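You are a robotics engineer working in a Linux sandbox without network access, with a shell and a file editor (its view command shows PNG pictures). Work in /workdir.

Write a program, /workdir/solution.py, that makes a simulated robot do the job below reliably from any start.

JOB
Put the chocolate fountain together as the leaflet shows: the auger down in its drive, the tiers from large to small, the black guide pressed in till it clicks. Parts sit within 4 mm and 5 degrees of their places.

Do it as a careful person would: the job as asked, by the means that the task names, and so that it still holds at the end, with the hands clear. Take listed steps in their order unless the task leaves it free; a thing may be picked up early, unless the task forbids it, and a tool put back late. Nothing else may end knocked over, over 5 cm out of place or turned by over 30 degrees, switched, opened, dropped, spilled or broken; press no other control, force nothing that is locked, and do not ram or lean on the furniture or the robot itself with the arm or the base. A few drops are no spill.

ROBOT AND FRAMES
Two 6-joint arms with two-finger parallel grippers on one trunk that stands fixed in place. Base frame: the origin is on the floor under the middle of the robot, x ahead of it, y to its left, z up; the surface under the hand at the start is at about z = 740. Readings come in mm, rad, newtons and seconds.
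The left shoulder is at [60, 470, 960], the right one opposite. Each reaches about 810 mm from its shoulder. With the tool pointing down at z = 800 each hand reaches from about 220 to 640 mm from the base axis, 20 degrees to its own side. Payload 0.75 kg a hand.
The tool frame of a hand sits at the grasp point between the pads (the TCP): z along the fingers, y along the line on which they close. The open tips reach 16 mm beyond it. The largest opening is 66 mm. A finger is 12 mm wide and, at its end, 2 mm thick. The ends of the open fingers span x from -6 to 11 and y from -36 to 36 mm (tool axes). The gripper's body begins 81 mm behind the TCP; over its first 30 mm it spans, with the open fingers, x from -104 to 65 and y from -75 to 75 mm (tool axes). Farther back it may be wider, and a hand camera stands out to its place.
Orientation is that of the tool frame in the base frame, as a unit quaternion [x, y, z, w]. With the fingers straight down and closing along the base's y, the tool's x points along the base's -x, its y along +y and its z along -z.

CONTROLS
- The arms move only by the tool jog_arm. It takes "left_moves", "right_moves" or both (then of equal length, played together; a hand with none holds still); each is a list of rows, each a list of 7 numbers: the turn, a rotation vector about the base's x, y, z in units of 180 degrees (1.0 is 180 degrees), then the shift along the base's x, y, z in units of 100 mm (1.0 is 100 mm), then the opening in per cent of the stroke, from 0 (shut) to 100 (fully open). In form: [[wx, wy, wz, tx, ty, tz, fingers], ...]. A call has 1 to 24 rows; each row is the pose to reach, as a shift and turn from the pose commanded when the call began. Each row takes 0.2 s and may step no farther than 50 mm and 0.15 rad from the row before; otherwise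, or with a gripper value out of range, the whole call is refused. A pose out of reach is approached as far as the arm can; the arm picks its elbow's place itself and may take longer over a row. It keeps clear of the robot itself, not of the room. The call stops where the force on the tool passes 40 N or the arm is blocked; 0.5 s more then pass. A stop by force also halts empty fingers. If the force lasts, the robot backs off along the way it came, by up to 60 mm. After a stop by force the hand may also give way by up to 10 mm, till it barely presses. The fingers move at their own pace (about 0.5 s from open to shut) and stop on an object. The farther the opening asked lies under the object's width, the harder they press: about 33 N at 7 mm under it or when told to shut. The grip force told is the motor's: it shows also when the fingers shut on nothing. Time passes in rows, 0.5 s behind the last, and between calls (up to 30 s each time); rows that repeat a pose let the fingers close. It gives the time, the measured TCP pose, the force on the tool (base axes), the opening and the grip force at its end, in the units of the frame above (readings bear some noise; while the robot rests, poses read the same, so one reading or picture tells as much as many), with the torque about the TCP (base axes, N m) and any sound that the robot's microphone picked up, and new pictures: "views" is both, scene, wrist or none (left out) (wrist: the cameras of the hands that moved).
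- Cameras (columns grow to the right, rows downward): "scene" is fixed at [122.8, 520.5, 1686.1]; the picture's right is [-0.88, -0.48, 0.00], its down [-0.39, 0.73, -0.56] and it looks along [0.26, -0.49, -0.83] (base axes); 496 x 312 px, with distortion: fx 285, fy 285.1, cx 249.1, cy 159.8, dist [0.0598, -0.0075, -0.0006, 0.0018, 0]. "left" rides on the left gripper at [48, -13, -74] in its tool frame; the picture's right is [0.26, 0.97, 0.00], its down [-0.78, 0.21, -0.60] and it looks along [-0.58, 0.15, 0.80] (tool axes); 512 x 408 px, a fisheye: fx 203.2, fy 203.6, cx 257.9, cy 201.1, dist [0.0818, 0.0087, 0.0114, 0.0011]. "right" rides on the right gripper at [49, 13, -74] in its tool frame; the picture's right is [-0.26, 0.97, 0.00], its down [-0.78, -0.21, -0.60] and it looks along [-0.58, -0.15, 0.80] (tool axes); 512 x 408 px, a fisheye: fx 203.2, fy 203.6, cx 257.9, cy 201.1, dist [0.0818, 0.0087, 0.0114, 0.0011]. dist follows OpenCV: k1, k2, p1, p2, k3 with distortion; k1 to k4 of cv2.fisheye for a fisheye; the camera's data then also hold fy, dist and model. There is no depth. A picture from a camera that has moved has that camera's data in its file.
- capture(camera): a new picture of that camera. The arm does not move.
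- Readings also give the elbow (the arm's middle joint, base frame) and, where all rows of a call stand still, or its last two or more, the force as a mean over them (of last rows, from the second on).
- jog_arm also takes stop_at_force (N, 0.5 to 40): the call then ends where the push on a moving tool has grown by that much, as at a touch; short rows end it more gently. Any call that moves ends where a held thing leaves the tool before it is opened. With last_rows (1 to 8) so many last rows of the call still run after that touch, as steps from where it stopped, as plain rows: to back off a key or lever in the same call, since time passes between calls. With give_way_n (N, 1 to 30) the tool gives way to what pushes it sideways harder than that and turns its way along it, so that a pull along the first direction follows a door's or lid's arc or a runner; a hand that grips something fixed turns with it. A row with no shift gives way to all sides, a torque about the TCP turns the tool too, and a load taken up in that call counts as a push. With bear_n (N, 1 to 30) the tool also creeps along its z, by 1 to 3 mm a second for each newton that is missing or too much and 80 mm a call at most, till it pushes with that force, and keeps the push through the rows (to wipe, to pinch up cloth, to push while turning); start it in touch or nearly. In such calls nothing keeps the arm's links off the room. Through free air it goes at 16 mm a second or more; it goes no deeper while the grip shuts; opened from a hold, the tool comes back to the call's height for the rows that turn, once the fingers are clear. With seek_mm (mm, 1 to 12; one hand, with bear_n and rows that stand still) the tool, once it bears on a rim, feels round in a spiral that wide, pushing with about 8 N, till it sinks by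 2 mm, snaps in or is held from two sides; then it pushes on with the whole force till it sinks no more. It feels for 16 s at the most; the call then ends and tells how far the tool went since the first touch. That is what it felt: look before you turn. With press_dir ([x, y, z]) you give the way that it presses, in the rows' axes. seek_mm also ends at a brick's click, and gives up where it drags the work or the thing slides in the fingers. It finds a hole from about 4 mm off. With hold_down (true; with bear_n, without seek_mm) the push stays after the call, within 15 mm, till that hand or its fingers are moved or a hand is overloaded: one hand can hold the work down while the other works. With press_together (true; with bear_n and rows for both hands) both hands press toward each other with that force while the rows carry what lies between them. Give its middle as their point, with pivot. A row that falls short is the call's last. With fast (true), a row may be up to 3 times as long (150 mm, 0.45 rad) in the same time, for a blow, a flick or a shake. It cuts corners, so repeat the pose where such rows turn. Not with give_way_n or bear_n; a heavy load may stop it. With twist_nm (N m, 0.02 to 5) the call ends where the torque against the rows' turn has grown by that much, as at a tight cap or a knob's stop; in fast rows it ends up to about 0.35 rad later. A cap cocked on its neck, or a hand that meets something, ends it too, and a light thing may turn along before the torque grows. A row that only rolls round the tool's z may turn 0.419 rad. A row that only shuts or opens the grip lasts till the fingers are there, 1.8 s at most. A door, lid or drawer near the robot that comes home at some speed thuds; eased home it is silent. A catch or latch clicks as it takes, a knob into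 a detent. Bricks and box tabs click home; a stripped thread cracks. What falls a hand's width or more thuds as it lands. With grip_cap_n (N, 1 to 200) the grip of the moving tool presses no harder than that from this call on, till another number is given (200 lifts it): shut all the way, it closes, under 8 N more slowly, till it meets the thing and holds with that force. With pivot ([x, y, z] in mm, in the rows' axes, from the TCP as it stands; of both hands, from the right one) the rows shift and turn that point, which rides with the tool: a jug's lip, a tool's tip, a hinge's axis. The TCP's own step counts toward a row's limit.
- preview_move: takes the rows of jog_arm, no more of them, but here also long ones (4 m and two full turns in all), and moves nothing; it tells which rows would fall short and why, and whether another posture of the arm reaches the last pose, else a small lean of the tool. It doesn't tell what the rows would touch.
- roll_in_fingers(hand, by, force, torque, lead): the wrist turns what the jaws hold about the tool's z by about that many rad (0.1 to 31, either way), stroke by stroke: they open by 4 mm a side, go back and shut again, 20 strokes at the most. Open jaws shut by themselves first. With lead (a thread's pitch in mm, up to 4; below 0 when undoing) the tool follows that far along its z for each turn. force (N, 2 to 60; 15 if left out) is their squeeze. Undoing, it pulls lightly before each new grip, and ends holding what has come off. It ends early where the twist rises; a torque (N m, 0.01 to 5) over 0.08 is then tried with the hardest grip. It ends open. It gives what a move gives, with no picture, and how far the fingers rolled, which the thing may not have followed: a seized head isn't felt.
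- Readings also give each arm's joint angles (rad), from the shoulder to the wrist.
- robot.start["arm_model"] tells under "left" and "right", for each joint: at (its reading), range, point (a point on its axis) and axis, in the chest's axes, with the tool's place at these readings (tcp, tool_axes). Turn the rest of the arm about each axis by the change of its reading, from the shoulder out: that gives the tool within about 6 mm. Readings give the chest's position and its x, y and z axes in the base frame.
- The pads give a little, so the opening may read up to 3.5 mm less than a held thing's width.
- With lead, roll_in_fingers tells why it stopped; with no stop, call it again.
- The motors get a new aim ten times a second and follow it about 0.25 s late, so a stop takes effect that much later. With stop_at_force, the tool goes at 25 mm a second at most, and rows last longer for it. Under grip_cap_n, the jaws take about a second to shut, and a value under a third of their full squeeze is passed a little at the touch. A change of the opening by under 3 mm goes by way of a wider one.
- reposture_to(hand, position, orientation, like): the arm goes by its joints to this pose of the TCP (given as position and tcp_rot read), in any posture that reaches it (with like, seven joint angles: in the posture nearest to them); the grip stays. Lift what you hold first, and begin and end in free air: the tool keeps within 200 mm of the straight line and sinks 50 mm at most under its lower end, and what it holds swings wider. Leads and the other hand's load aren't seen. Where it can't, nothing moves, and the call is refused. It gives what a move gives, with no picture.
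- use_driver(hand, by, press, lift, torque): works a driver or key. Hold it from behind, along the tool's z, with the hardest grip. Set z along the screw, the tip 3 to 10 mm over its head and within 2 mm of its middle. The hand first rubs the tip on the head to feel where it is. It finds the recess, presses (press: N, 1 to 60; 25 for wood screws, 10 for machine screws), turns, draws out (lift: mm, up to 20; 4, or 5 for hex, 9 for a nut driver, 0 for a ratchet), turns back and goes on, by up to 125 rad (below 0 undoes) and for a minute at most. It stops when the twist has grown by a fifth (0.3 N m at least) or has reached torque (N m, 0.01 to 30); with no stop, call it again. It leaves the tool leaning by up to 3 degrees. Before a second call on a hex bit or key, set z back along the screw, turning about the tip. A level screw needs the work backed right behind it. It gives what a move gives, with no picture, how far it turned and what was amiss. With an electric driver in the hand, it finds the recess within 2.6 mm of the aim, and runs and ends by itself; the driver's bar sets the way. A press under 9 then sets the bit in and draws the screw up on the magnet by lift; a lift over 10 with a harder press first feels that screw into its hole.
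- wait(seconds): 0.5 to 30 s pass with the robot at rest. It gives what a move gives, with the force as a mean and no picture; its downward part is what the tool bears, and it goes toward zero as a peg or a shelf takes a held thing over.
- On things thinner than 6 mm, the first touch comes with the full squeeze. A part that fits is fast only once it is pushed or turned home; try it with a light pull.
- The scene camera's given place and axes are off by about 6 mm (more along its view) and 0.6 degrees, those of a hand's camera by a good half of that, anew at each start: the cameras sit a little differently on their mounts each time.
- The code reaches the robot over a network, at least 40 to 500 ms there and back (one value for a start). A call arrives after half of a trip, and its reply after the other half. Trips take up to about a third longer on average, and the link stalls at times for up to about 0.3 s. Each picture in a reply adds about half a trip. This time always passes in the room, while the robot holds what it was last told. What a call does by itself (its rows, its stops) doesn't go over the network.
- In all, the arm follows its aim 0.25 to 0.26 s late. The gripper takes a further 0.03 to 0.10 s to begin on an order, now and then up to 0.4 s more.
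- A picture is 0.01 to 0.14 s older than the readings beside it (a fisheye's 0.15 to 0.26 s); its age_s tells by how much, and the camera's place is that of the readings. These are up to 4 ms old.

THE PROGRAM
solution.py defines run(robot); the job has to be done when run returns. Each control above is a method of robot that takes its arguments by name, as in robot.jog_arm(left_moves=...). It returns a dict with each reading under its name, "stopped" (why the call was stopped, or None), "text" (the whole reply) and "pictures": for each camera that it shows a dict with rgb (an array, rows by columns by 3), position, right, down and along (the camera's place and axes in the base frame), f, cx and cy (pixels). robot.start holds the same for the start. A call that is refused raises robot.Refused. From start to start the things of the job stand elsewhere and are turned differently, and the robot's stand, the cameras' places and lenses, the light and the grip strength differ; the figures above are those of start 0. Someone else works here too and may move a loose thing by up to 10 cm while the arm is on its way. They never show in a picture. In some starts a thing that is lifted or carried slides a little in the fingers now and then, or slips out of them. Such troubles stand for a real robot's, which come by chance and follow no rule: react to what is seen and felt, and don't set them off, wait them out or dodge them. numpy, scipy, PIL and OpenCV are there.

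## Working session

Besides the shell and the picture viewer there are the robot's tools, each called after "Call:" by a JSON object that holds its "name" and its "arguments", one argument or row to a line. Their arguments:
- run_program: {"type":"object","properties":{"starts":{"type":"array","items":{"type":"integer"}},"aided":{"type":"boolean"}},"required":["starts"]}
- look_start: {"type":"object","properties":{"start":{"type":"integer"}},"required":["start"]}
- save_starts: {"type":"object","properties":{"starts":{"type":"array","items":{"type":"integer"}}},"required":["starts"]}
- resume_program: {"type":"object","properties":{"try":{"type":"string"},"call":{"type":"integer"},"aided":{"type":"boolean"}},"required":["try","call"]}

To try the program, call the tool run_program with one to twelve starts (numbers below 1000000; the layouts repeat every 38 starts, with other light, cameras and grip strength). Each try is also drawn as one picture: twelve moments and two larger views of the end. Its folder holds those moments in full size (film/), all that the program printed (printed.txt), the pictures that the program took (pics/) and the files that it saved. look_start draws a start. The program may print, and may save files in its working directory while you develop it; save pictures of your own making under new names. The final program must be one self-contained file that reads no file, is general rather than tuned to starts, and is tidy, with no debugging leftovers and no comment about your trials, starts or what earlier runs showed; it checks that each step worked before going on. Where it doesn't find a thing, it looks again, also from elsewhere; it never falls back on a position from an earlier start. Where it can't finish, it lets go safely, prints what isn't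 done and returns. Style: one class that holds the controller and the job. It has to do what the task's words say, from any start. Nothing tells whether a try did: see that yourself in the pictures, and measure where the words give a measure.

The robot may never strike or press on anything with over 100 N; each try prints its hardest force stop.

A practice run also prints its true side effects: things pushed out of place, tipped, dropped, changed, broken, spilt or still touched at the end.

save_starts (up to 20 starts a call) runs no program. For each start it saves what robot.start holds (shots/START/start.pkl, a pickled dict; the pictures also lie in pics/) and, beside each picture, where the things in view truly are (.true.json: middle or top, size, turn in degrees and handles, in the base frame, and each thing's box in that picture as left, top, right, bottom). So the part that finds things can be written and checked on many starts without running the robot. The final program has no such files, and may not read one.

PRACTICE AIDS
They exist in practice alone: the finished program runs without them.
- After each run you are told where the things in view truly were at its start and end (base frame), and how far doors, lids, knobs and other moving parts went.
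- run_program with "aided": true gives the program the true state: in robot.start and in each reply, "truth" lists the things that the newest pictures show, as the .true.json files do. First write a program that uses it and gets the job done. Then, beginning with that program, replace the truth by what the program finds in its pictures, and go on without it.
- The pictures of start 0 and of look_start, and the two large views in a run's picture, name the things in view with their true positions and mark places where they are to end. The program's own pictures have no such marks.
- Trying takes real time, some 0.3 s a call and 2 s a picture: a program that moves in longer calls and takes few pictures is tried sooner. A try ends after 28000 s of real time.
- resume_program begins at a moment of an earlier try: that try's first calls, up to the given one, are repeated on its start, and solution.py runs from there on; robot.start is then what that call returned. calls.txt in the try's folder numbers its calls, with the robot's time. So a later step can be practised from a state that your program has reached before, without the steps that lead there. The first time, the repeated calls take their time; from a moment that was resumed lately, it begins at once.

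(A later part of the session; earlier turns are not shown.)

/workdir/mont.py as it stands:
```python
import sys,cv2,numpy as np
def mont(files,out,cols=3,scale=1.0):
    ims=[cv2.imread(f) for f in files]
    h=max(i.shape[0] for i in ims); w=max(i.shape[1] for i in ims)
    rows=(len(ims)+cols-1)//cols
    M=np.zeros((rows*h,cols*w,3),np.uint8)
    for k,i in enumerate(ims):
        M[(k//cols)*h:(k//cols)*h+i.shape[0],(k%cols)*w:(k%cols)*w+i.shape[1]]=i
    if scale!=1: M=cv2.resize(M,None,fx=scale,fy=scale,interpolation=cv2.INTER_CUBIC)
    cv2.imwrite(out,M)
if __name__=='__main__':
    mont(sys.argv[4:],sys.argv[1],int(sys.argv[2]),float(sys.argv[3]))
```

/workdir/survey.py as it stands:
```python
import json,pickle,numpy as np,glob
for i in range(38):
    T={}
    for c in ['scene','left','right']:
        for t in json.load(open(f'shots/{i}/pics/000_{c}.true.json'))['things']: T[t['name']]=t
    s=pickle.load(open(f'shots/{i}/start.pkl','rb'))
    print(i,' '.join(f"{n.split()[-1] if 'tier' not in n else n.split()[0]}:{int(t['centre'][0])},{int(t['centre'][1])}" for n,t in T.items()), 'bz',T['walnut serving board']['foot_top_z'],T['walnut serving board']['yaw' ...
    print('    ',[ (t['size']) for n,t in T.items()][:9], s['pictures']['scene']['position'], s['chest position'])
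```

View /workdir/v/a.png

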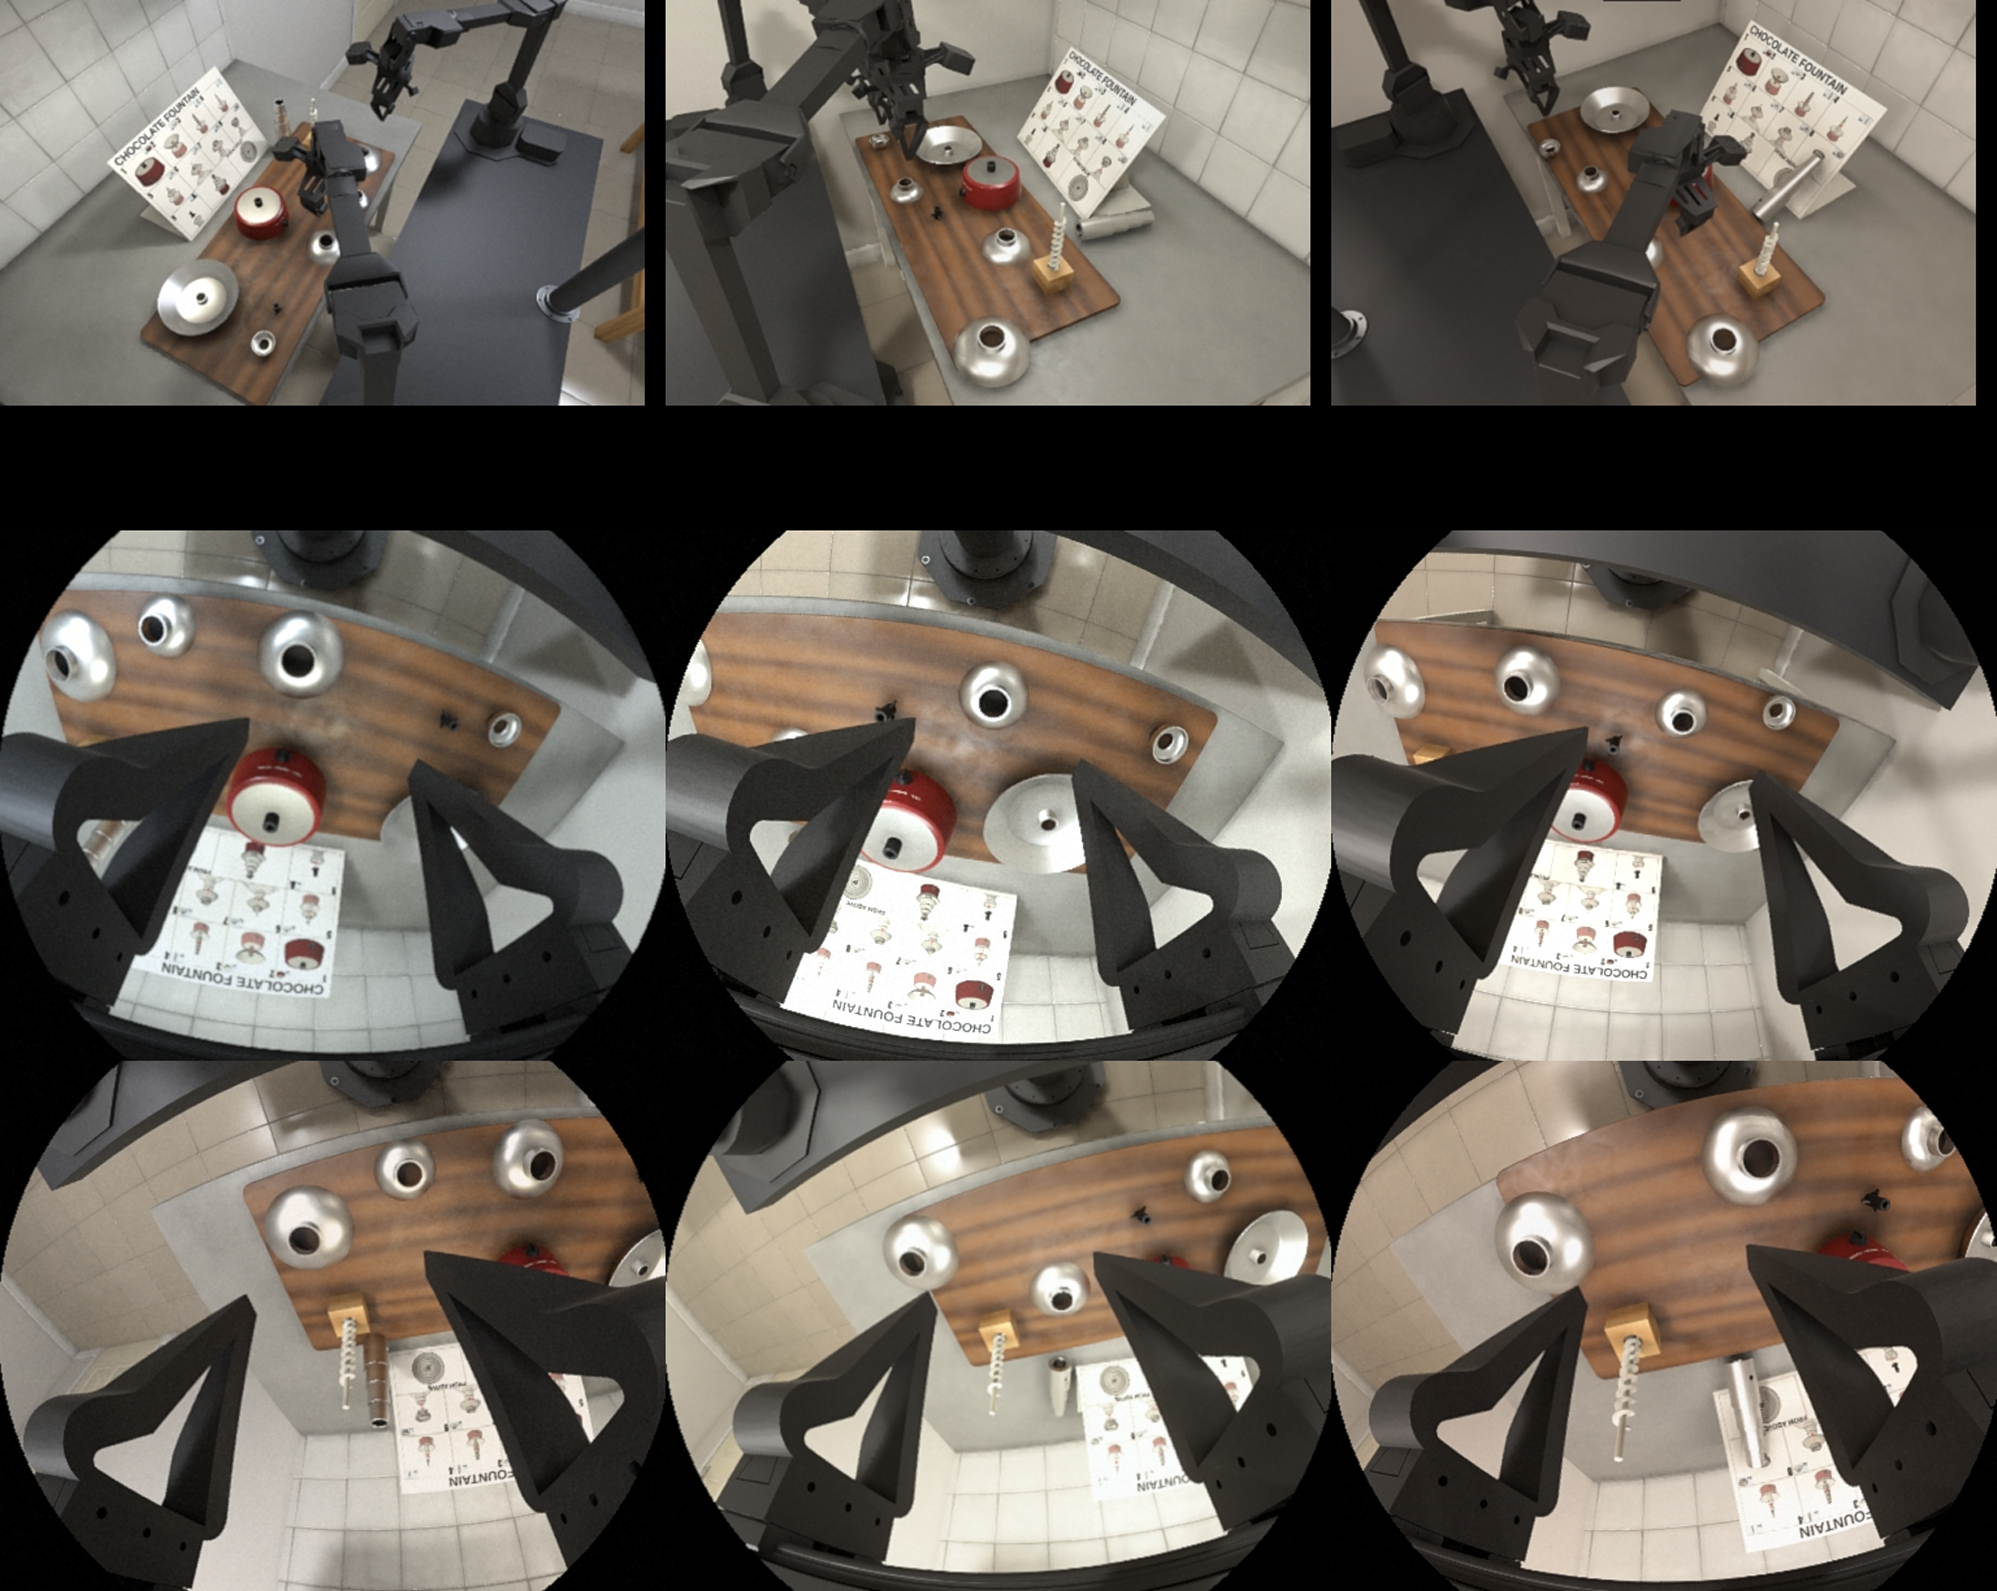

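```bash
cd /workdir; cat > devlib.py <<'E'
import numpy as np, cv2, pickle, os, sys
from scipy.spatial.transform import Rotation as Rot
DOWN=Rot.from_quat([0,1,0,0])
class Dev:
    def __init__(s,robot):
        s.r=robot; s.last=robot.start; s.n=0
    def pos(s,h): return np.array(s.last[h+'_position'],float)
    def rot(s,h): return Rot.from_quat(s.last[h+'_tcp_rot'])
    def move(s,h,p=None,R=None,g=100,step=45,views='none',**kw):
        p0=s.pos(h); R0=s.rot(h)
        d=np.zeros(3) if p is None else np.array(p,float)-p0
        w=np.zeros(3) if R is None else (R*R0.inv()).as_rotvec()
        n=max(1,int(np.ceil(max(np.linalg.norm(d)/step,np.linalg.norm(w)/0.14))))
        parts=int(np.ceil(n/23)); n=int(np.ceil(n/parts))
        for k in range(parts):
            rows=[list(w/parts*(i+1)/n/np.pi)+list(d/parts*(i+1)/n/100)+[g] for i in range(n)]
            s.last=s.r.jog_arm(**{h+'_moves':rows},views=views if k==parts-1 else 'none',**kw)
        return s.last
    def snap(s,c,tag=''):
        o=s.r.capture(camera=c); s.last={**s.last,**o}
        d={k:v for k,v in s.last.items() if k!='pictures'}; d['pic']=o['pictures'][c]; d['cam']=c; d['tag']=tag
        pickle.dump(d,open('snap%03d.pkl'%s.n,'wb')); s.n+=1
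        return o
def ori(yaw=0,pitch=0,roll=0):
    return Rot.from_euler('z',yaw,degrees=True)*Rot.from_euler('y',-pitch,degrees=True)*Rot.from_euler('x',roll,degrees=True)*DOWN
E
cat devlib.py > solution.py; cat >> solution.py <<'E'
def run(robot):
    print(os.getcwd(), os.listdir('.'), os.path.exists('/workdir/devlib.py'))
    d=Dev(robot)
    d.move('left',[330,300,1100],ori())
    o=d.move('right',[560,-40,1050],ori(0,20)); print(o['text'])
    o=d.snap('right'); print(o.keys()); print(o['text'])
    d.move('right',[640,-40,1030],ori(0,25)); d.snap('right')
    d.move('right',[660,-110,1000],ori(0,25)); d.snap('right')
    d.move('right',[660,30,1000],ori(0,25)); d.snap('right')
    d.move('right',[660,30,930],ori(0,25)); d.snap('right')
    d.move('right',[660,-50,930],ori(0,25)); d.snap('right')
    d.move('right',[660,-110,930],ori(0,25)); o=d.snap('right')
    print(o['text'])
    d.move('right',[560,-110,1050],ori(0,25)); d.snap('scene')
E
```

```text
(no output)
```

Call:
{"name": "run_program", "arguments": {
  "starts": [8],
  "aided": true
}}

```text
start 8: the program ran to its end; ended at 11 s after 17 calls; force stops 0; side effects: none; picture: runs/004_start8/film.png
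truly, at the start (base frame, mm): fountain base middle [516.0, 69.0, 802.0], turned 4.0 degrees; fountain basin middle [543.0, 312.0, 773.0], turned -11.0 degrees; fountain column middle [316.0, 53.0, 846.0], turned 81.0 degrees; fountain auger middle [574.0, -237.0, 861.0], turned -87.0 degrees; large tier middle [438.0, -272.0, 775.0], turned 72.0 degrees; middle tier middle [369.0, -83.0, 772.0], turned 92.0 degrees; small tier middle [331.0, 169.0, 771.0], turned -85.0 degrees; fountain crown middle [352.0, 401.0, 768.0], turned 55.0 degrees; auger guide middle [336.0, 250.0, 771.0], turned -166.0 degrees; walnut serving board middle [483.0, 73.0, 747.0], turned -87.0 degrees; auger holder middle [574.0, -238.0, 776.0], turned -87.0 degrees
truly, at the end (base frame, mm): fountain base middle [516.0, 69.0, 802.0], turned 4.0 degrees; fountain basin middle [543.0, 312.0, 773.0], turned -11.0 degrees; fountain column middle [316.0, 53.0, 846.0], turned 81.0 degrees; fountain auger middle [574.0, -237.0, 861.0], turned -87.0 degrees; large tier middle [438.0, -272.0, 775.0], turned 72.0 degrees; middle tier middle [369.0, -83.0, 772.0], turned 92.0 degrees; small tier middle [331.0, 169.0, 771.0], turned -85.0 degrees; fountain crown middle [352.0, 401.0, 768.0], turned 55.0 degrees; auger guide middle [336.0, 250.0, 771.0], turned -166.0 degrees; auger holder middle [574.0, -238.0, 776.0], turned -87.0 degrees; walnut serving board middle [483.0, 73.0, 747.0], turned -87.0 degrees; fountain leaflet middle [824.0, 84.0, 873.0], turned -86.0 degrees
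/workdir/runs/004_start8 ['.link', 'solution.py', 'printed.txt', 'pics'] True
t: 2.7
left_position: [335.1, 296.4, 1101.2]
left_tcp_rot: [-0.002, 1.0, 0.0, -0.004]
left_wrist_force: [2.8, -2.9, 1.8]
left_wrist_torque: [-0.04, -0.09, 0.04]
left_gripper_width: 66.0
left_finger_force: 0.1
left_joint angles: [0.56, -0.101, 0.0, 1.552, 0.003, 1.7, 0.564]
left_elbow: [84.1, 454.9, 1264.0]
right_position: [444.9, -65.9, 1044.0]
right_tcp_rot: [-0.002, 0.997, 0.0, 0.08]
right_wrist_force: [-1.5, -1.4, 0.0]
right_wrist_torque: [0.11, -0.06, 0.04]
right_gripper_width: 66.0
right_finger_force: 0.2
right_joint angles: [0.852, 0.876, 0.0, 0.229, -0.129, 1.929, 0.796]
right_elbow: [236.9, -268.0, 1106.0]
right hand out of reach, approached as far as the arm can: row 3 (row 3: the arm is stretched; short by 27.0 mm and 0.035 rad)
right joints allow a turn about the tool's z of: [2.269, -3.84]
chest position: [0.0, -0.1, 960.0]
chest axes: [[1.0, 0.0, 0.0], [0.0, 1.0, 0.0], [0.0, 0.0, 1.0]]
dict_keys(['stopped', 'text', 'taken', 'truth', 'pictures'])
taken
taken
```

```bash
cd /workdir; ls runs/004_start8 runs/004_start8/pics; cat runs/004_start8/calls.txt | cut -c1-250; python3 - <<'E'
import pickle,numpy as np
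s=pickle.load(open('shots/0/start.pkl','rb'))
for h in ['left','right']:
    m=s['arm_model'][h]; P=np.array(m['point']); 
    print(h,[round(np.linalg.norm(P[i+1]-P[i]),1) for i in range(6)], np.linalg.norm(P[5]-m['tcp']), np.linalg.norm(P[5]-P[3]))
d=pickle.load(open('runs/004_start8/snap000.pkl','rb'))
print(d.keys()); print(d['truth']); print(d['taken'])
E
```

```text
runs/004_start8:
calls.txt
film
film.png
pics
printed.txt
snap000.pkl
snap001.pkl
snap002.pkl
snap003.pkl
snap004.pkl
snap005.pkl
snap006.pkl
snap007.pkl
solution.py

runs/004_start8/pics:
000_left.json
000_left.png
000_right.json
000_right.png
000_scene.json
000_scene.png
003_right.json
003_right.png
005_right.json
005_right.png
008_right.json
008_right.png
010_right.json
010_right.png
012_right.json
012_right.png
014_right.json
014_right.png
016_right.json
016_right.png
019_scene.json
019_scene.png
1 1.2 s jog_arm
2 2.7 s jog_arm
3 2.9 s capture
4 4.0 s jog_arm
5 4.1 s capture
6 5.1 s jog_arm
7 5.2 s capture
8 6.2 s jog_arm
9 6.4 s capture
10 7.3 s jog_arm
11 7.5 s capture
12 8.4 s jog_arm
13 8.6 s capture
14 9.5 s jog_arm
15 9.7 s capture
16 10.8 s jog_arm
17 10.9 s capture
left [np.float64(48.0), np.float64(0.0), np.float64(305.8), np.float64(200.0), np.float64(100.0), np.float64(104.8)] 199.7156478596507 299.979065936275
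right [np.float64(48.1), np.float64(0.0), np.float64(305.8), np.float64(200.0), np.float64(100.0), np.float64(104.7)] 199.71234313381834 299.9996166664218
dict_keys(['stopped', 'text', 't', 'left_position', 'left_tcp_rot', 'left_wrist_force', 'left_wrist_torque', 'left_gripper_width', 'left_finger_force', 'left_joint angles', 'left_elbow', 'right_position', 'right_tcp_rot', 'right_wrist_force', 'right_wrist_torque', 'right_gripper_width', 'right_finger_force', 'right_joint angles', 'right_elbow', 'right hand out of reach, approached as far as the arm can', "right joints allow a turn about the tool's z of", 'chest position', 'chest axes', 'truth', 'taken', 'pic', 'cam', 'tag'])
[{'name': 'fountain base', 'centre': [516.0, 69.0, 802.0], 'size': [158.0, 168.0, 97.0], 'yaw': 4.0, 'tilt': 0, 'foot_top_z': [754.0, 851.0]}, {'name': 'fountain basin', 'centre': [543.0, 312.0, 773.0], 'size': [194.0, 194.0, 38.0], 'yaw': -11.0, 'tilt': 0, 'foot_top_z': [754.0, 792.0]}, {'name': 'fountain column', 'centre': [316.0, 53.0, 846.0], 'size': [50.0, 50.0, 185.0], 'yaw': 81.0, 'tilt': 0, 'foot_top_z': [754.0, 939.0]}, {'name': 'fountain auger', 'centre': [574.0, -237.0, 861.0], 'size': [22.0, 22.0, 207.0], 'yaw': -87.0, 'tilt': 0, 'foot_top_z': [758.0, 965.0]}, {'name': 'large tier', 'centre': [438.0, -272.0, 775.0], 'size': [142.0, 142.0, 41.0], 'yaw': 72.0, 'tilt': 0, 'foot_top_z': [754.0, 795.0]}, {'name': 'middle tier', 'centre': [369.0, -83.0, 772.0], 'size': [114.0, 114.0, 37.0], 'yaw': 92.0, 'tilt': 0, 'foot_top_z': [754.0, 791.0]}, {'name': 'small tier', 'centre': [331.0, 169.0, 771.0], 'size': [86.0, 86.0, 34.0], 'yaw': -85.0, 'tilt': 0, 'foot_top_z': [754.0, 788.0]}, {'name': 'fountain crown', 'centre': [352.0, 401.0, 768.0], 'size': [54.0, 54.0, 28.0], 'yaw': 55.0, 'tilt': 0,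 'foot_top_z': [754.0, 782.0]}, {'name': 'auger guide', 'centre': [336.0, 250.0, 771.0], 'size': [27.0, 31.0, 34.0], 'yaw': -166.0, 'tilt': 0, 'foot_top_z': [754.0, 788.0]}, {'name': 'walnut serving board', 'centre': [483.0, 73.0, 747.0], 'size': [840.0, 360.0, 14.0], 'yaw': -87.0, 'tilt': 0, 'foot_top_z': [740.0, 754.0]}, {'name': 'auger holder', 'centre': [574.0, -238.0, 776.0], 'size': [60.0, 60.0, 45.0], 'yaw': -87.0, 'tilt': 0, 'foot_top_z': [754.0, 799.0]}]
```

View /workdir/runs/004_start8/film.png

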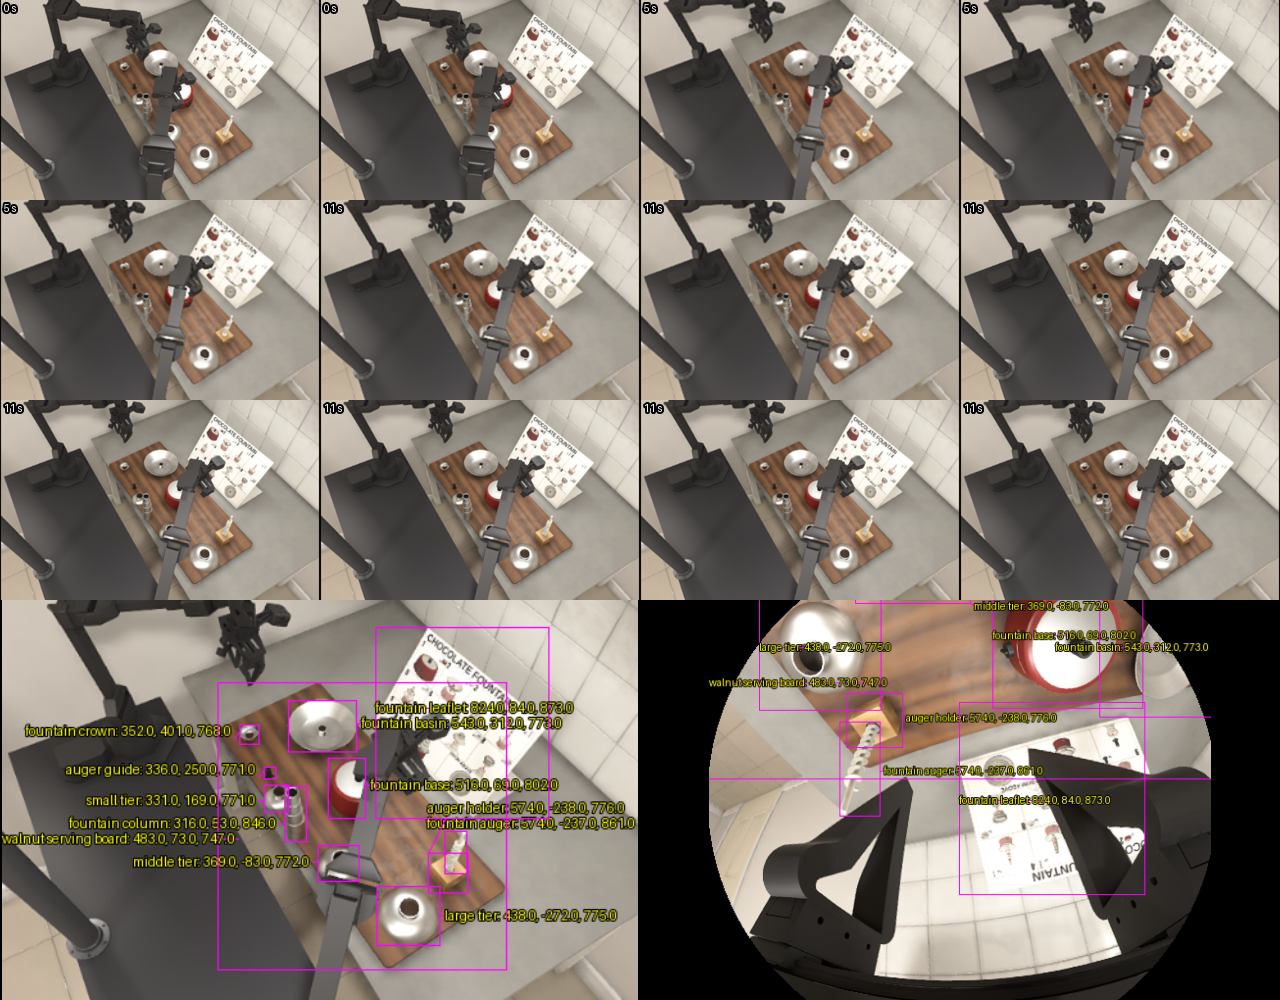

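```bash
cd /workdir; cat devlib.py > solution.py; cat >> solution.py <<'E'
def run(robot):
    d=Dev(robot)
    d.move('right',[300,-300,1100],ori())
    d.move('left',[500,250,1050],ori(-20,45))
    for p,y,pi in [([690,190,1000],-20,40),([710,190,960],-15,50),([700,100,990],-25,48),([700,100,930],-25,48),([690,50,990],-30,55),([690,50,930],-30,55),([700,170,900],-25,45)]:
        o=d.move('left',p,ori(y,pi)); print(d.pos('left'),o['stopped'],[k for k in o if 'reach' in k])
        d.snap('left')
    d.snap('scene')
E
```

```text
(no output)
```

Call:
{"name": "run_program", "arguments": {
  "starts": [8],
  "aided": true
}}

```text
start 8: the program ran to its end; ended at 15 s after 17 calls; force stops 0; side effects: none; picture: runs/005_start8/film.png
truly, at the start (base frame, mm): fountain base middle [516.0, 69.0, 802.0], turned 4.0 degrees; fountain basin middle [543.0, 312.0, 773.0], turned -11.0 degrees; fountain column middle [316.0, 53.0, 846.0], turned 81.0 degrees; fountain auger middle [574.0, -237.0, 861.0], turned -87.0 degrees; large tier middle [438.0, -272.0, 775.0], turned 72.0 degrees; middle tier middle [369.0, -83.0, 772.0], turned 92.0 degrees; small tier middle [331.0, 169.0, 771.0], turned -85.0 degrees; fountain crown middle [352.0, 401.0, 768.0], turned 55.0 degrees; auger guide middle [336.0, 250.0, 771.0], turned -166.0 degrees; walnut serving board middle [483.0, 73.0, 747.0], turned -87.0 degrees; auger holder middle [574.0, -238.0, 776.0], turned -87.0 degrees
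truly, at the end (base frame, mm): fountain base middle [516.0, 69.0, 802.0], turned 4.0 degrees; fountain basin middle [543.0, 312.0, 773.0], turned -11.0 degrees; fountain column middle [316.0, 53.0, 846.0], turned 81.0 degrees; fountain auger middle [574.0, -237.0, 861.0], turned -87.0 degrees; large tier middle [438.0, -272.0, 775.0], turned 72.0 degrees; middle tier middle [369.0, -83.0, 772.0], turned 92.0 degrees; small tier middle [331.0, 169.0, 771.0], turned -85.0 degrees; fountain crown middle [352.0, 401.0, 768.0], turned 55.0 degrees; auger guide middle [336.0, 250.0, 771.0], turned -166.0 degrees; fountain leaflet middle [824.0, 84.0, 873.0], turned -86.0 degrees; walnut serving board middle [483.0, 73.0, 747.0], turned -87.0 degrees; auger holder middle [574.0, -238.0, 776.0], turned -87.0 degrees
[ 686.4  194.1 1003.2] None []
[712.3 191.7 968.3] None []
[699.9 110.8 984.7] None ['left hand out of reach, approached as far as the arm can']
[699.6  99.7 913.3] None []
[691.1  67.9 968.4] None ['left hand out of reach, approached as far as the arm can']
[688.3  52.8 900.1] None []
[700.4 165.6 912.2] None []
```

```bash
cd /workdir; cat > geo.py <<'E'
import numpy as np, cv2, pickle, json
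def project(cam,P):
    P=np.asarray(P,float); d=P-cam['position']
    x=d@cam['right']; y=d@cam['down']; z=d@cam['along']
    k=cam['dist']
    if cam['model']=='fisheye':
        r=np.hypot(x,y)+1e-9; t=np.arctan2(r,z); t2=t*t
        s=t*(1+t2*(k[0]+t2*(k[1]+t2*(k[2]+t2*k[3]))))/r
        u,v=x*s,y*s
    else:
        a,b=x/z,y/z; r2=a*a+b*b; s=1+r2*(k[0]+r2*(k[1]+r2*k[4]))
        u=a*s+2*k[2]*a*b+k[3]*(r2+2*a*a); v=b*s+k[2]*(r2+2*b*b)+2*k[3]*a*b
    return np.stack([cam['cx']+cam['f']*u,cam['cy']+cam['fy']*v],-1)
def plane_view(cam,o,ex,ey,w,h,res):
    xs=(np.arange(int(w/res))*res-w/2); ys=(np.arange(int(h/res))*res-h/2)
    P=np.array(o,float)+xs[None,:,None]*np.array(ex,float)+ys[:,None,None]*np.array(ey,float)
    uv=project(cam,P).astype(np.float32)
    return cv2.remap(cam['rgb'],uv[...,0],uv[...,1],cv2.INTER_CUBIC)
def look_at(cam,p,size,res,up=(0,0,1)):
    a=np.array(p,float)-cam['position']; a/=np.linalg.norm(a)
    ex=np.cross(a,up); ex/=np.linalg.norm(ex); ey=np.cross(a,ex)
    return plane_view(cam,p,ex,ey,size,size,res)
def save(f,im): cv2.imwrite(f,im[...,::-1])
def load(f): return pickle.load(open(f,'rb'))
E
python3 - <<'E'
from geo import *
ims=[]
for i in [1,2,4,5]:
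    d=load(f'runs/005_start8/snap{i:03d}.pkl'); c=d['pic']
    a=np.radians(25)
    ims.append(plane_view(c,[800,84,885],[0.07,-1,0],[-np.sin(a),0,-np.cos(a)],400,400,0.42))
save('v/a.png',np.vstack([np.hstack(ims[:2]),np.hstack(ims[2:])]))
E
```

```text
(no output)
```

View /workdir/v/a.png

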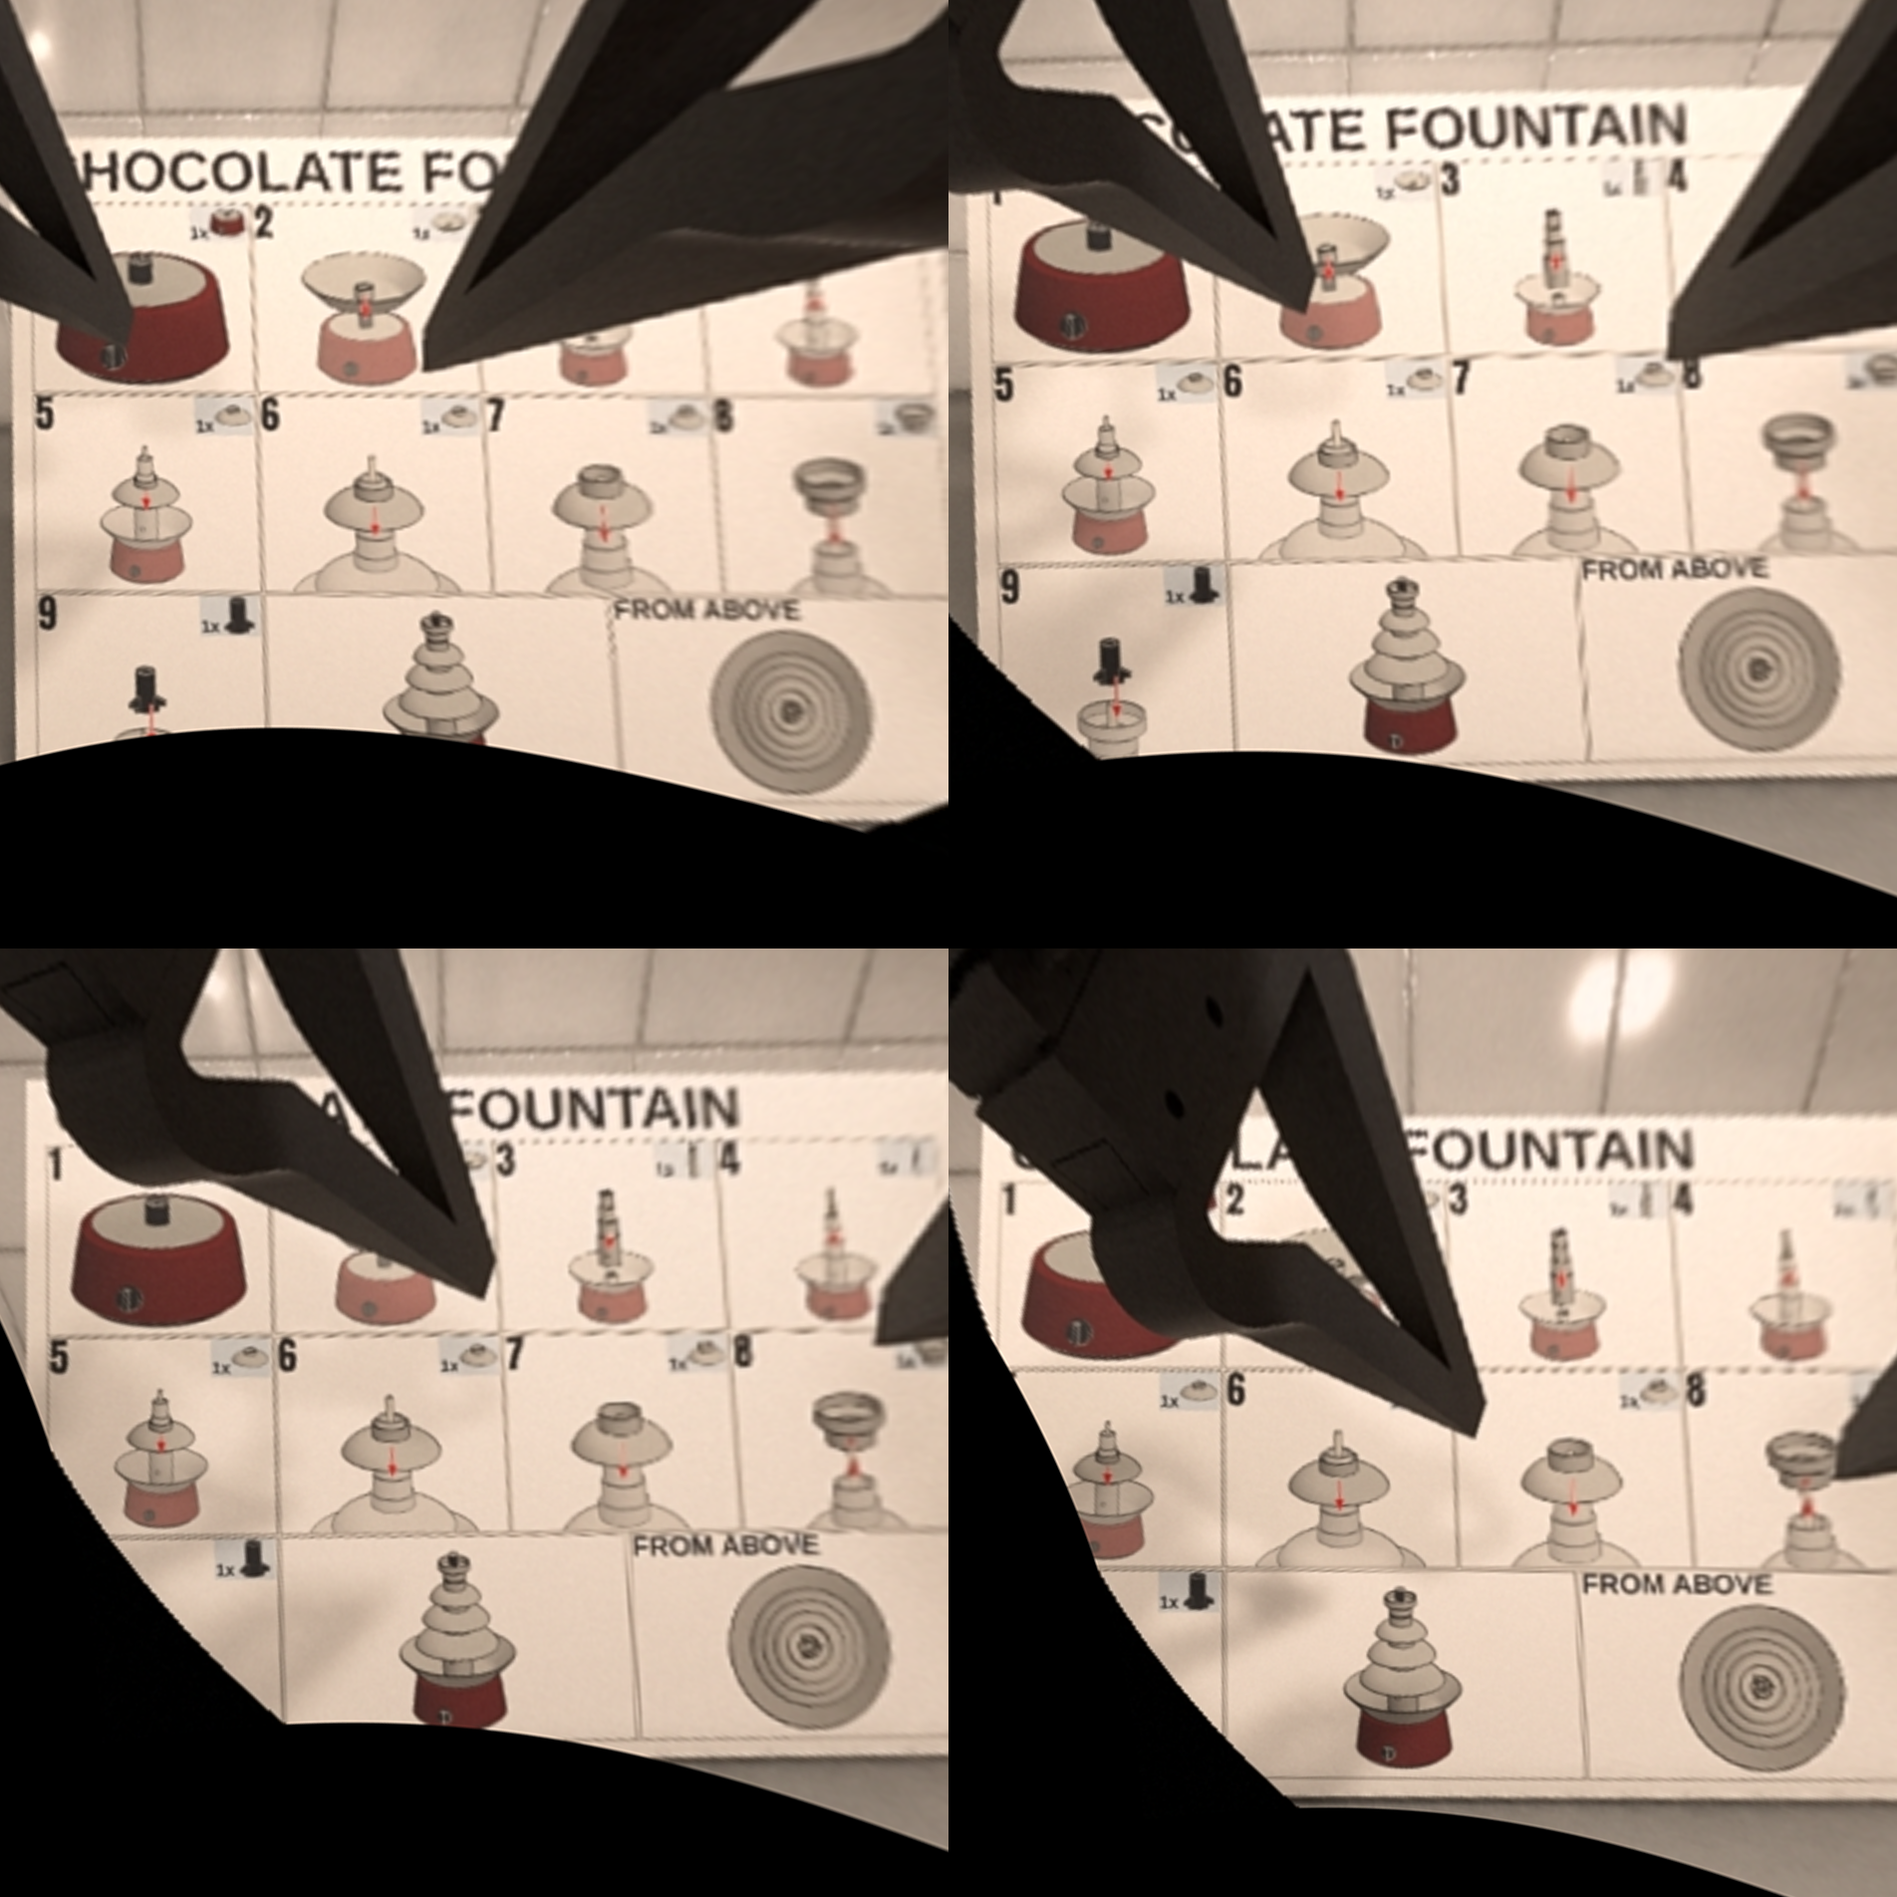

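```bash
cd /workdir
cat > kin.py <<'E'
import numpy as np
from scipy.spatial.transform import Rotation as Rot
SH={'left':np.array([60.,470,960]),'right':np.array([60.,-470,960])}
L1,L2,L3,OFF=305.9,300.0,199.7,0.1974
def Rz(a): c,s=np.cos(a),np.sin(a); return np.array([[c,-s,0],[s,c,0],[0,0,1]])
def Ry(a): c,s=np.cos(a),np.sin(a); return np.array([[c,0,s],[0,1,0],[-s,0,c]])
def Rx(a): c,s=np.cos(a),np.sin(a); return np.array([[1,0,0],[0,c,-s],[0,s,c]])
def fk(h,q):
    sg=-1 if h=='left' else 1
    R=Rz(sg*q[0]); e=SH[h]+R@Ry(q[1]+OFF)@[0,0,L1]
    R=R@Ry(q[1]+q[3]); w=e+R@[0,0,L2]
    R=R@Rz(sg*q[4])@Ry(q[5])@Rz(sg*q[6])
    return w+R@[0,0,L3],R,e,w
def ik(h,p,R,flip=False):
    sg=-1 if h=='left' else 1
    d=np.asarray(p)-L3*R[:,2]-SH[h]; a=np.arctan2(d[1],d[0]); r=np.hypot(d[0],d[1]); D=np.linalg.norm(d)
    c=(D*D-L1*L1-L2*L2)/(2*L1*L2)
    if abs(c)>1: return None
    b=np.arccos(c); u=np.arctan2(r,d[2])-np.arctan2(L2*np.sin(b),L1+L2*np.cos(b))
    M=(Rz(a)@Ry(u+b)).T@R
    j5=np.arccos(np.clip(M[2,2],-1,1)); j4=np.arctan2(M[1,2],M[0,2]); j6=np.arctan2(M[2,1],-M[2,0])
    if flip: j5=-j5; j4=(j4+2*np.pi)%(2*np.pi)-np.pi; j6=(j6+2*np.pi)%(2*np.pi)-np.pi
    return np.array([sg*a,u-OFF,0,b+OFF,sg*j4,j5,sg*j6])
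E
python3 - <<'E'
from kin import *; from geo import *
for i in [0,3,6]:
    d=load(f'runs/005_start8/snap{i:03d}.pkl')
    for h in ['left','right']:
        p,R,e,w=fk(h,d[h+'_joint angles']); R0=Rot.from_quat(d[h+'_tcp_rot']).as_matrix()
        print(p-d[h+'_position'],np.degrees(Rot.from_matrix(R@R0.T).as_rotvec()),ik(h,d[h+'_position'],R0)-d[h+'_joint angles'])
E
cat > solution.py <<'E'
import sys; sys.path.insert(0,'/workdir')
from devlib import *
from kin import *
CAM={'left':np.array([48,-13,-74.]),'right':np.array([49,13,-74.])}
def run(robot):
    d=Dev(robot)
    T={t['name']:t for t in robot.start['truth']}
    def view(h,name,z,dist,elev,daz=0):
        c=np.array(T[name]['centre'][:2]+[z]); v=c-SH[h]; az=np.degrees(np.arctan2(v[1],v[0]))+daz
        R=ori(az,90-elev-12); M=R.as_matrix()
        ray=M@[-np.sin(np.radians(12)),0,np.cos(np.radians(12))]
        p=c-ray*dist-M@CAM[h]
        q=ik(h,p,M)
        if q is None: print('no',name,elev); return
        up=d.pos(h).copy(); up[2]=max(up[2],1020); d.move(h,up)
        p2=p.copy(); p2[2]=max(p2[2],1000); d.move(h,p2,R)
        d.move(h,p,R); d.move(h,p,R)
        print(d.n,name,elev,p.round(),(d.pos(h)-p).round(1),q.round(2)); d.snap(h,name)
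    d.move('right',[280,-330,1080],ori())
    view('left','fountain base',850,130,75)
    view('left','fountain base',850,150,40)
    view('left','fountain basin',780,150,80)
    view('left','fountain basin',780,170,40)
    view('left','fountain crown',770,125,80)
    view('left','fountain crown',770,135,45)
    view('left','small tier',770,135,80)
    view('left','small tier',770,150,40)
    d.move('left',d.pos('left')+[0,0,200]); d.move('left',[300,350,1080],ori())
    view('right','large tier',780,140,80)
    view('right','large tier',780,170,40)
    view('right','middle tier',780,140,80)
    view('right','middle tier',780,170,40)
    view('right','fountain auger',920,150,10)
    view('right','fountain auger',820,150,20)
    view('right','auger guide',770,125,55)
    view('right','auger guide',770,135,35)
    view('right','fountain column',860,170,10)
    view('right','fountain column',930,130,45)
E
```

```text
[0.54014704 0.50480404 0.38163174] [ 0.028297    0.01275051 -0.0109056 ] [ 0.00118658 -0.00242383  0.          0.00591937 -0.00099842 -0.00380362
  0.00207404]
[-0.07302111  0.33056141  0.33109687] [-0.01649123  0.04476195  0.11042134] [-0.00091472 -0.00110075  0.          0.00220653 -0.00021429 -0.00191716
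  0.00097159]
[ 0.15284362  0.03195298 -0.22427312] [ 0.06869072 -0.03719848 -0.08167448] [ 0.00020898 -0.00133544  0.          0.00186356 -0.00037789 -0.00040726
  0.00241685]
[0.48180838 0.21753766 0.23489236] [-0.01636272  0.04484039 -0.00496556] [ 0.00047804 -0.00232011  0.          0.00309323 -0.00021738 -0.00158037
  0.00035275]
[ 0.10694857  0.46214882 -0.07924036] [ 0.04823435 -0.07899537 -0.02947855] [ 0.00062541  0.0009326   0.         -0.00248563  0.00015893  0.00243254
  0.0016403 ]
[ 0.31731506  0.33228432 -0.35845311] [-0.08210646  0.1386966  -0.00497788] [-0.00015966 -0.00314983  0.          0.00191669 -0.00021904 -0.00156983
 -0.00028511]
```

Call:
{"name": "run_program", "arguments": {
  "starts": [4],
  "aided": true
}}

```text
start 4: the program ran to its end; ended at 102 s after 88 calls; force stops 0; side effects: fount holder tipped; picture: runs/006_start4/film.png
truly, at the start (base frame, mm): fountain base middle [517.0, 103.0, 802.0], turned -90.0 degrees; fountain basin middle [489.0, 417.0, 773.0], turned -139.0 degrees; fountain column middle [608.0, -52.0, 846.0], turned 167.0 degrees; fountain auger middle [510.0, -212.0, 861.0], turned -90.0 degrees; large tier middle [353.0, -225.0, 775.0], turned 169.0 degrees; middle tier middle [359.0, -64.0, 772.0], turned 2.0 degrees; small tier middle [339.0, 97.0, 771.0], turned -83.0 degrees; fountain crown middle [291.0, 436.0, 768.0], turned 74.0 degrees; auger guide middle [543.0, -13.0, 771.0], turned -18.0 degrees; walnut serving board middle [438.0, 104.0, 747.0], turned -90.0 degrees; auger holder middle [510.0, -212.0, 776.0], turned -90.0 degrees
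truly, at the end (base frame, mm): fountain base middle [517.0, 103.0, 802.0], turned -90.0 degrees; fountain basin middle [489.0, 417.0, 773.0], turned -139.0 degrees; fountain column middle [686.0, -40.0, 831.0], turned 158.0 degrees; fountain auger middle [519.0, -127.0, 774.0], turned 43.0 degrees; large tier middle [353.0, -225.0, 775.0], turned 169.0 degrees; middle tier middle [359.0, -64.0, 772.0], turned 2.0 degrees; small tier middle [329.0, 192.0, 771.0], turned -82.0 degrees; fountain crown middle [291.0, 436.0, 768.0], turned 74.0 degrees; auger guide middle [543.0, -13.0, 771.0], turned -18.0 degrees; fountain leaflet middle [760.0, -27.0, 873.0], turned -89.0 degrees; auger holder middle [515.0, -214.0, 784.0], turned 86.0 degrees; walnut serving board middle [438.0, 104.0, 747.0], turned -90.0 degrees
no fountain base 75
0 fountain base 40 [501. 133. 918.] [-0.4 -0.1  0. ] [ 0.65  0.38  0.    1.68  0.05  0.42 -0.07]
1 fountain basin 80 [510. 428. 852.] [-0.2  2.9 -2. ] [ 0.09  0.5   0.    1.57 -0.    1.11 -0.03]
2 fountain basin 40 [444. 436. 861.] [-2.9  0.5 -0.7] [ 0.07  0.07  0.    2.42  1.75  0.03 -1.79]
3 fountain crown 80 [316. 445. 817.] [121.6  -8.7  39.4] [ 0.1   0.07  0.    2.41 -0.    0.69 -0.05]
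4 fountain crown 45 [278. 451. 830.] [-1.8 -1.3 19.8] [ 0.03 -0.28  0.    2.95  2.6   0.12 -2.7 ]
5 small tier 80 [363.  87. 827.] [-0.8 -1.2 -1.5] [ 0.9   0.64  0.    1.4  -0.    1.13 -0.03]
6 small tier 40 [331. 130. 838.] [ 0.6  3.4 15.3] [ 0.89  0.25  0.    2.25  2.3   0.03 -2.34]
7 large tier 80 [ 378. -221.  842.] [-0.6  3.5 -0.9] [ 0.66  0.38  0.    1.81 -0.    0.99 -0.03]
8 large tier 40 [ 326. -265.  861.] [ 0.5  0.9 16.1] [ 0.64 -0.07  0.    2.59  2.46  0.06 -2.51]
9 middle tier 80 [383. -54. 842.] [ 2.8 -0.5 -1.9] [ 0.91  0.75  0.    1.14 -0.    1.28 -0.02]
10 middle tier 40 [ 342. -109.  861.] [-1.8 -3.9 -5.5] [ 0.9   0.24  0.    2.15  0.25  0.1  -0.28]
11 fountain auger 10 [ 464. -253.  964.] [-35.5  44.3  44.6] [ 0.47  0.03  0.    2.36  3.04  0.44 -3.07]
12 fountain auger 20 [ 471. -249.  874.] [  3.8  -2.4 139.4] [ 0.48  0.27  0.    2.31  3.06  0.45 -3.09]
13 auger guide 55 [554. -21. 823.] [1.4 1.5 1. ] [ 0.74  1.08  0.    0.64  0.01  1.03 -0.03]
14 auger guide 35 [534. -39. 827.] [-3.  -0.8 -5.1] [ 0.73  0.77  0.    1.37  0.07  0.25 -0.09]
15 fountain column 10 [ 552. -111.  907.] [ -6.6  14.3 100.5] [ 0.62  0.54  0.    1.79  3.06  0.37 -3.08]
16 fountain column 45 [608. -69. 987.] [ 1.8  0.7 -3. ] [ 0.63  0.94  0.    0.42  0.01  1.21 -0.02]
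```

```bash
cd /workdir; python3 - <<'E'
from geo import *
ims=[load(f'runs/006_start4/snap{i:03d}.pkl')['pic']['rgb'][0:330,60:460] for i in range(16)]
save('v/a.png',np.vstack([np.hstack(ims[4*k:4*k+4]) for k in range(4)]))
E
```

```text
(no output)
```

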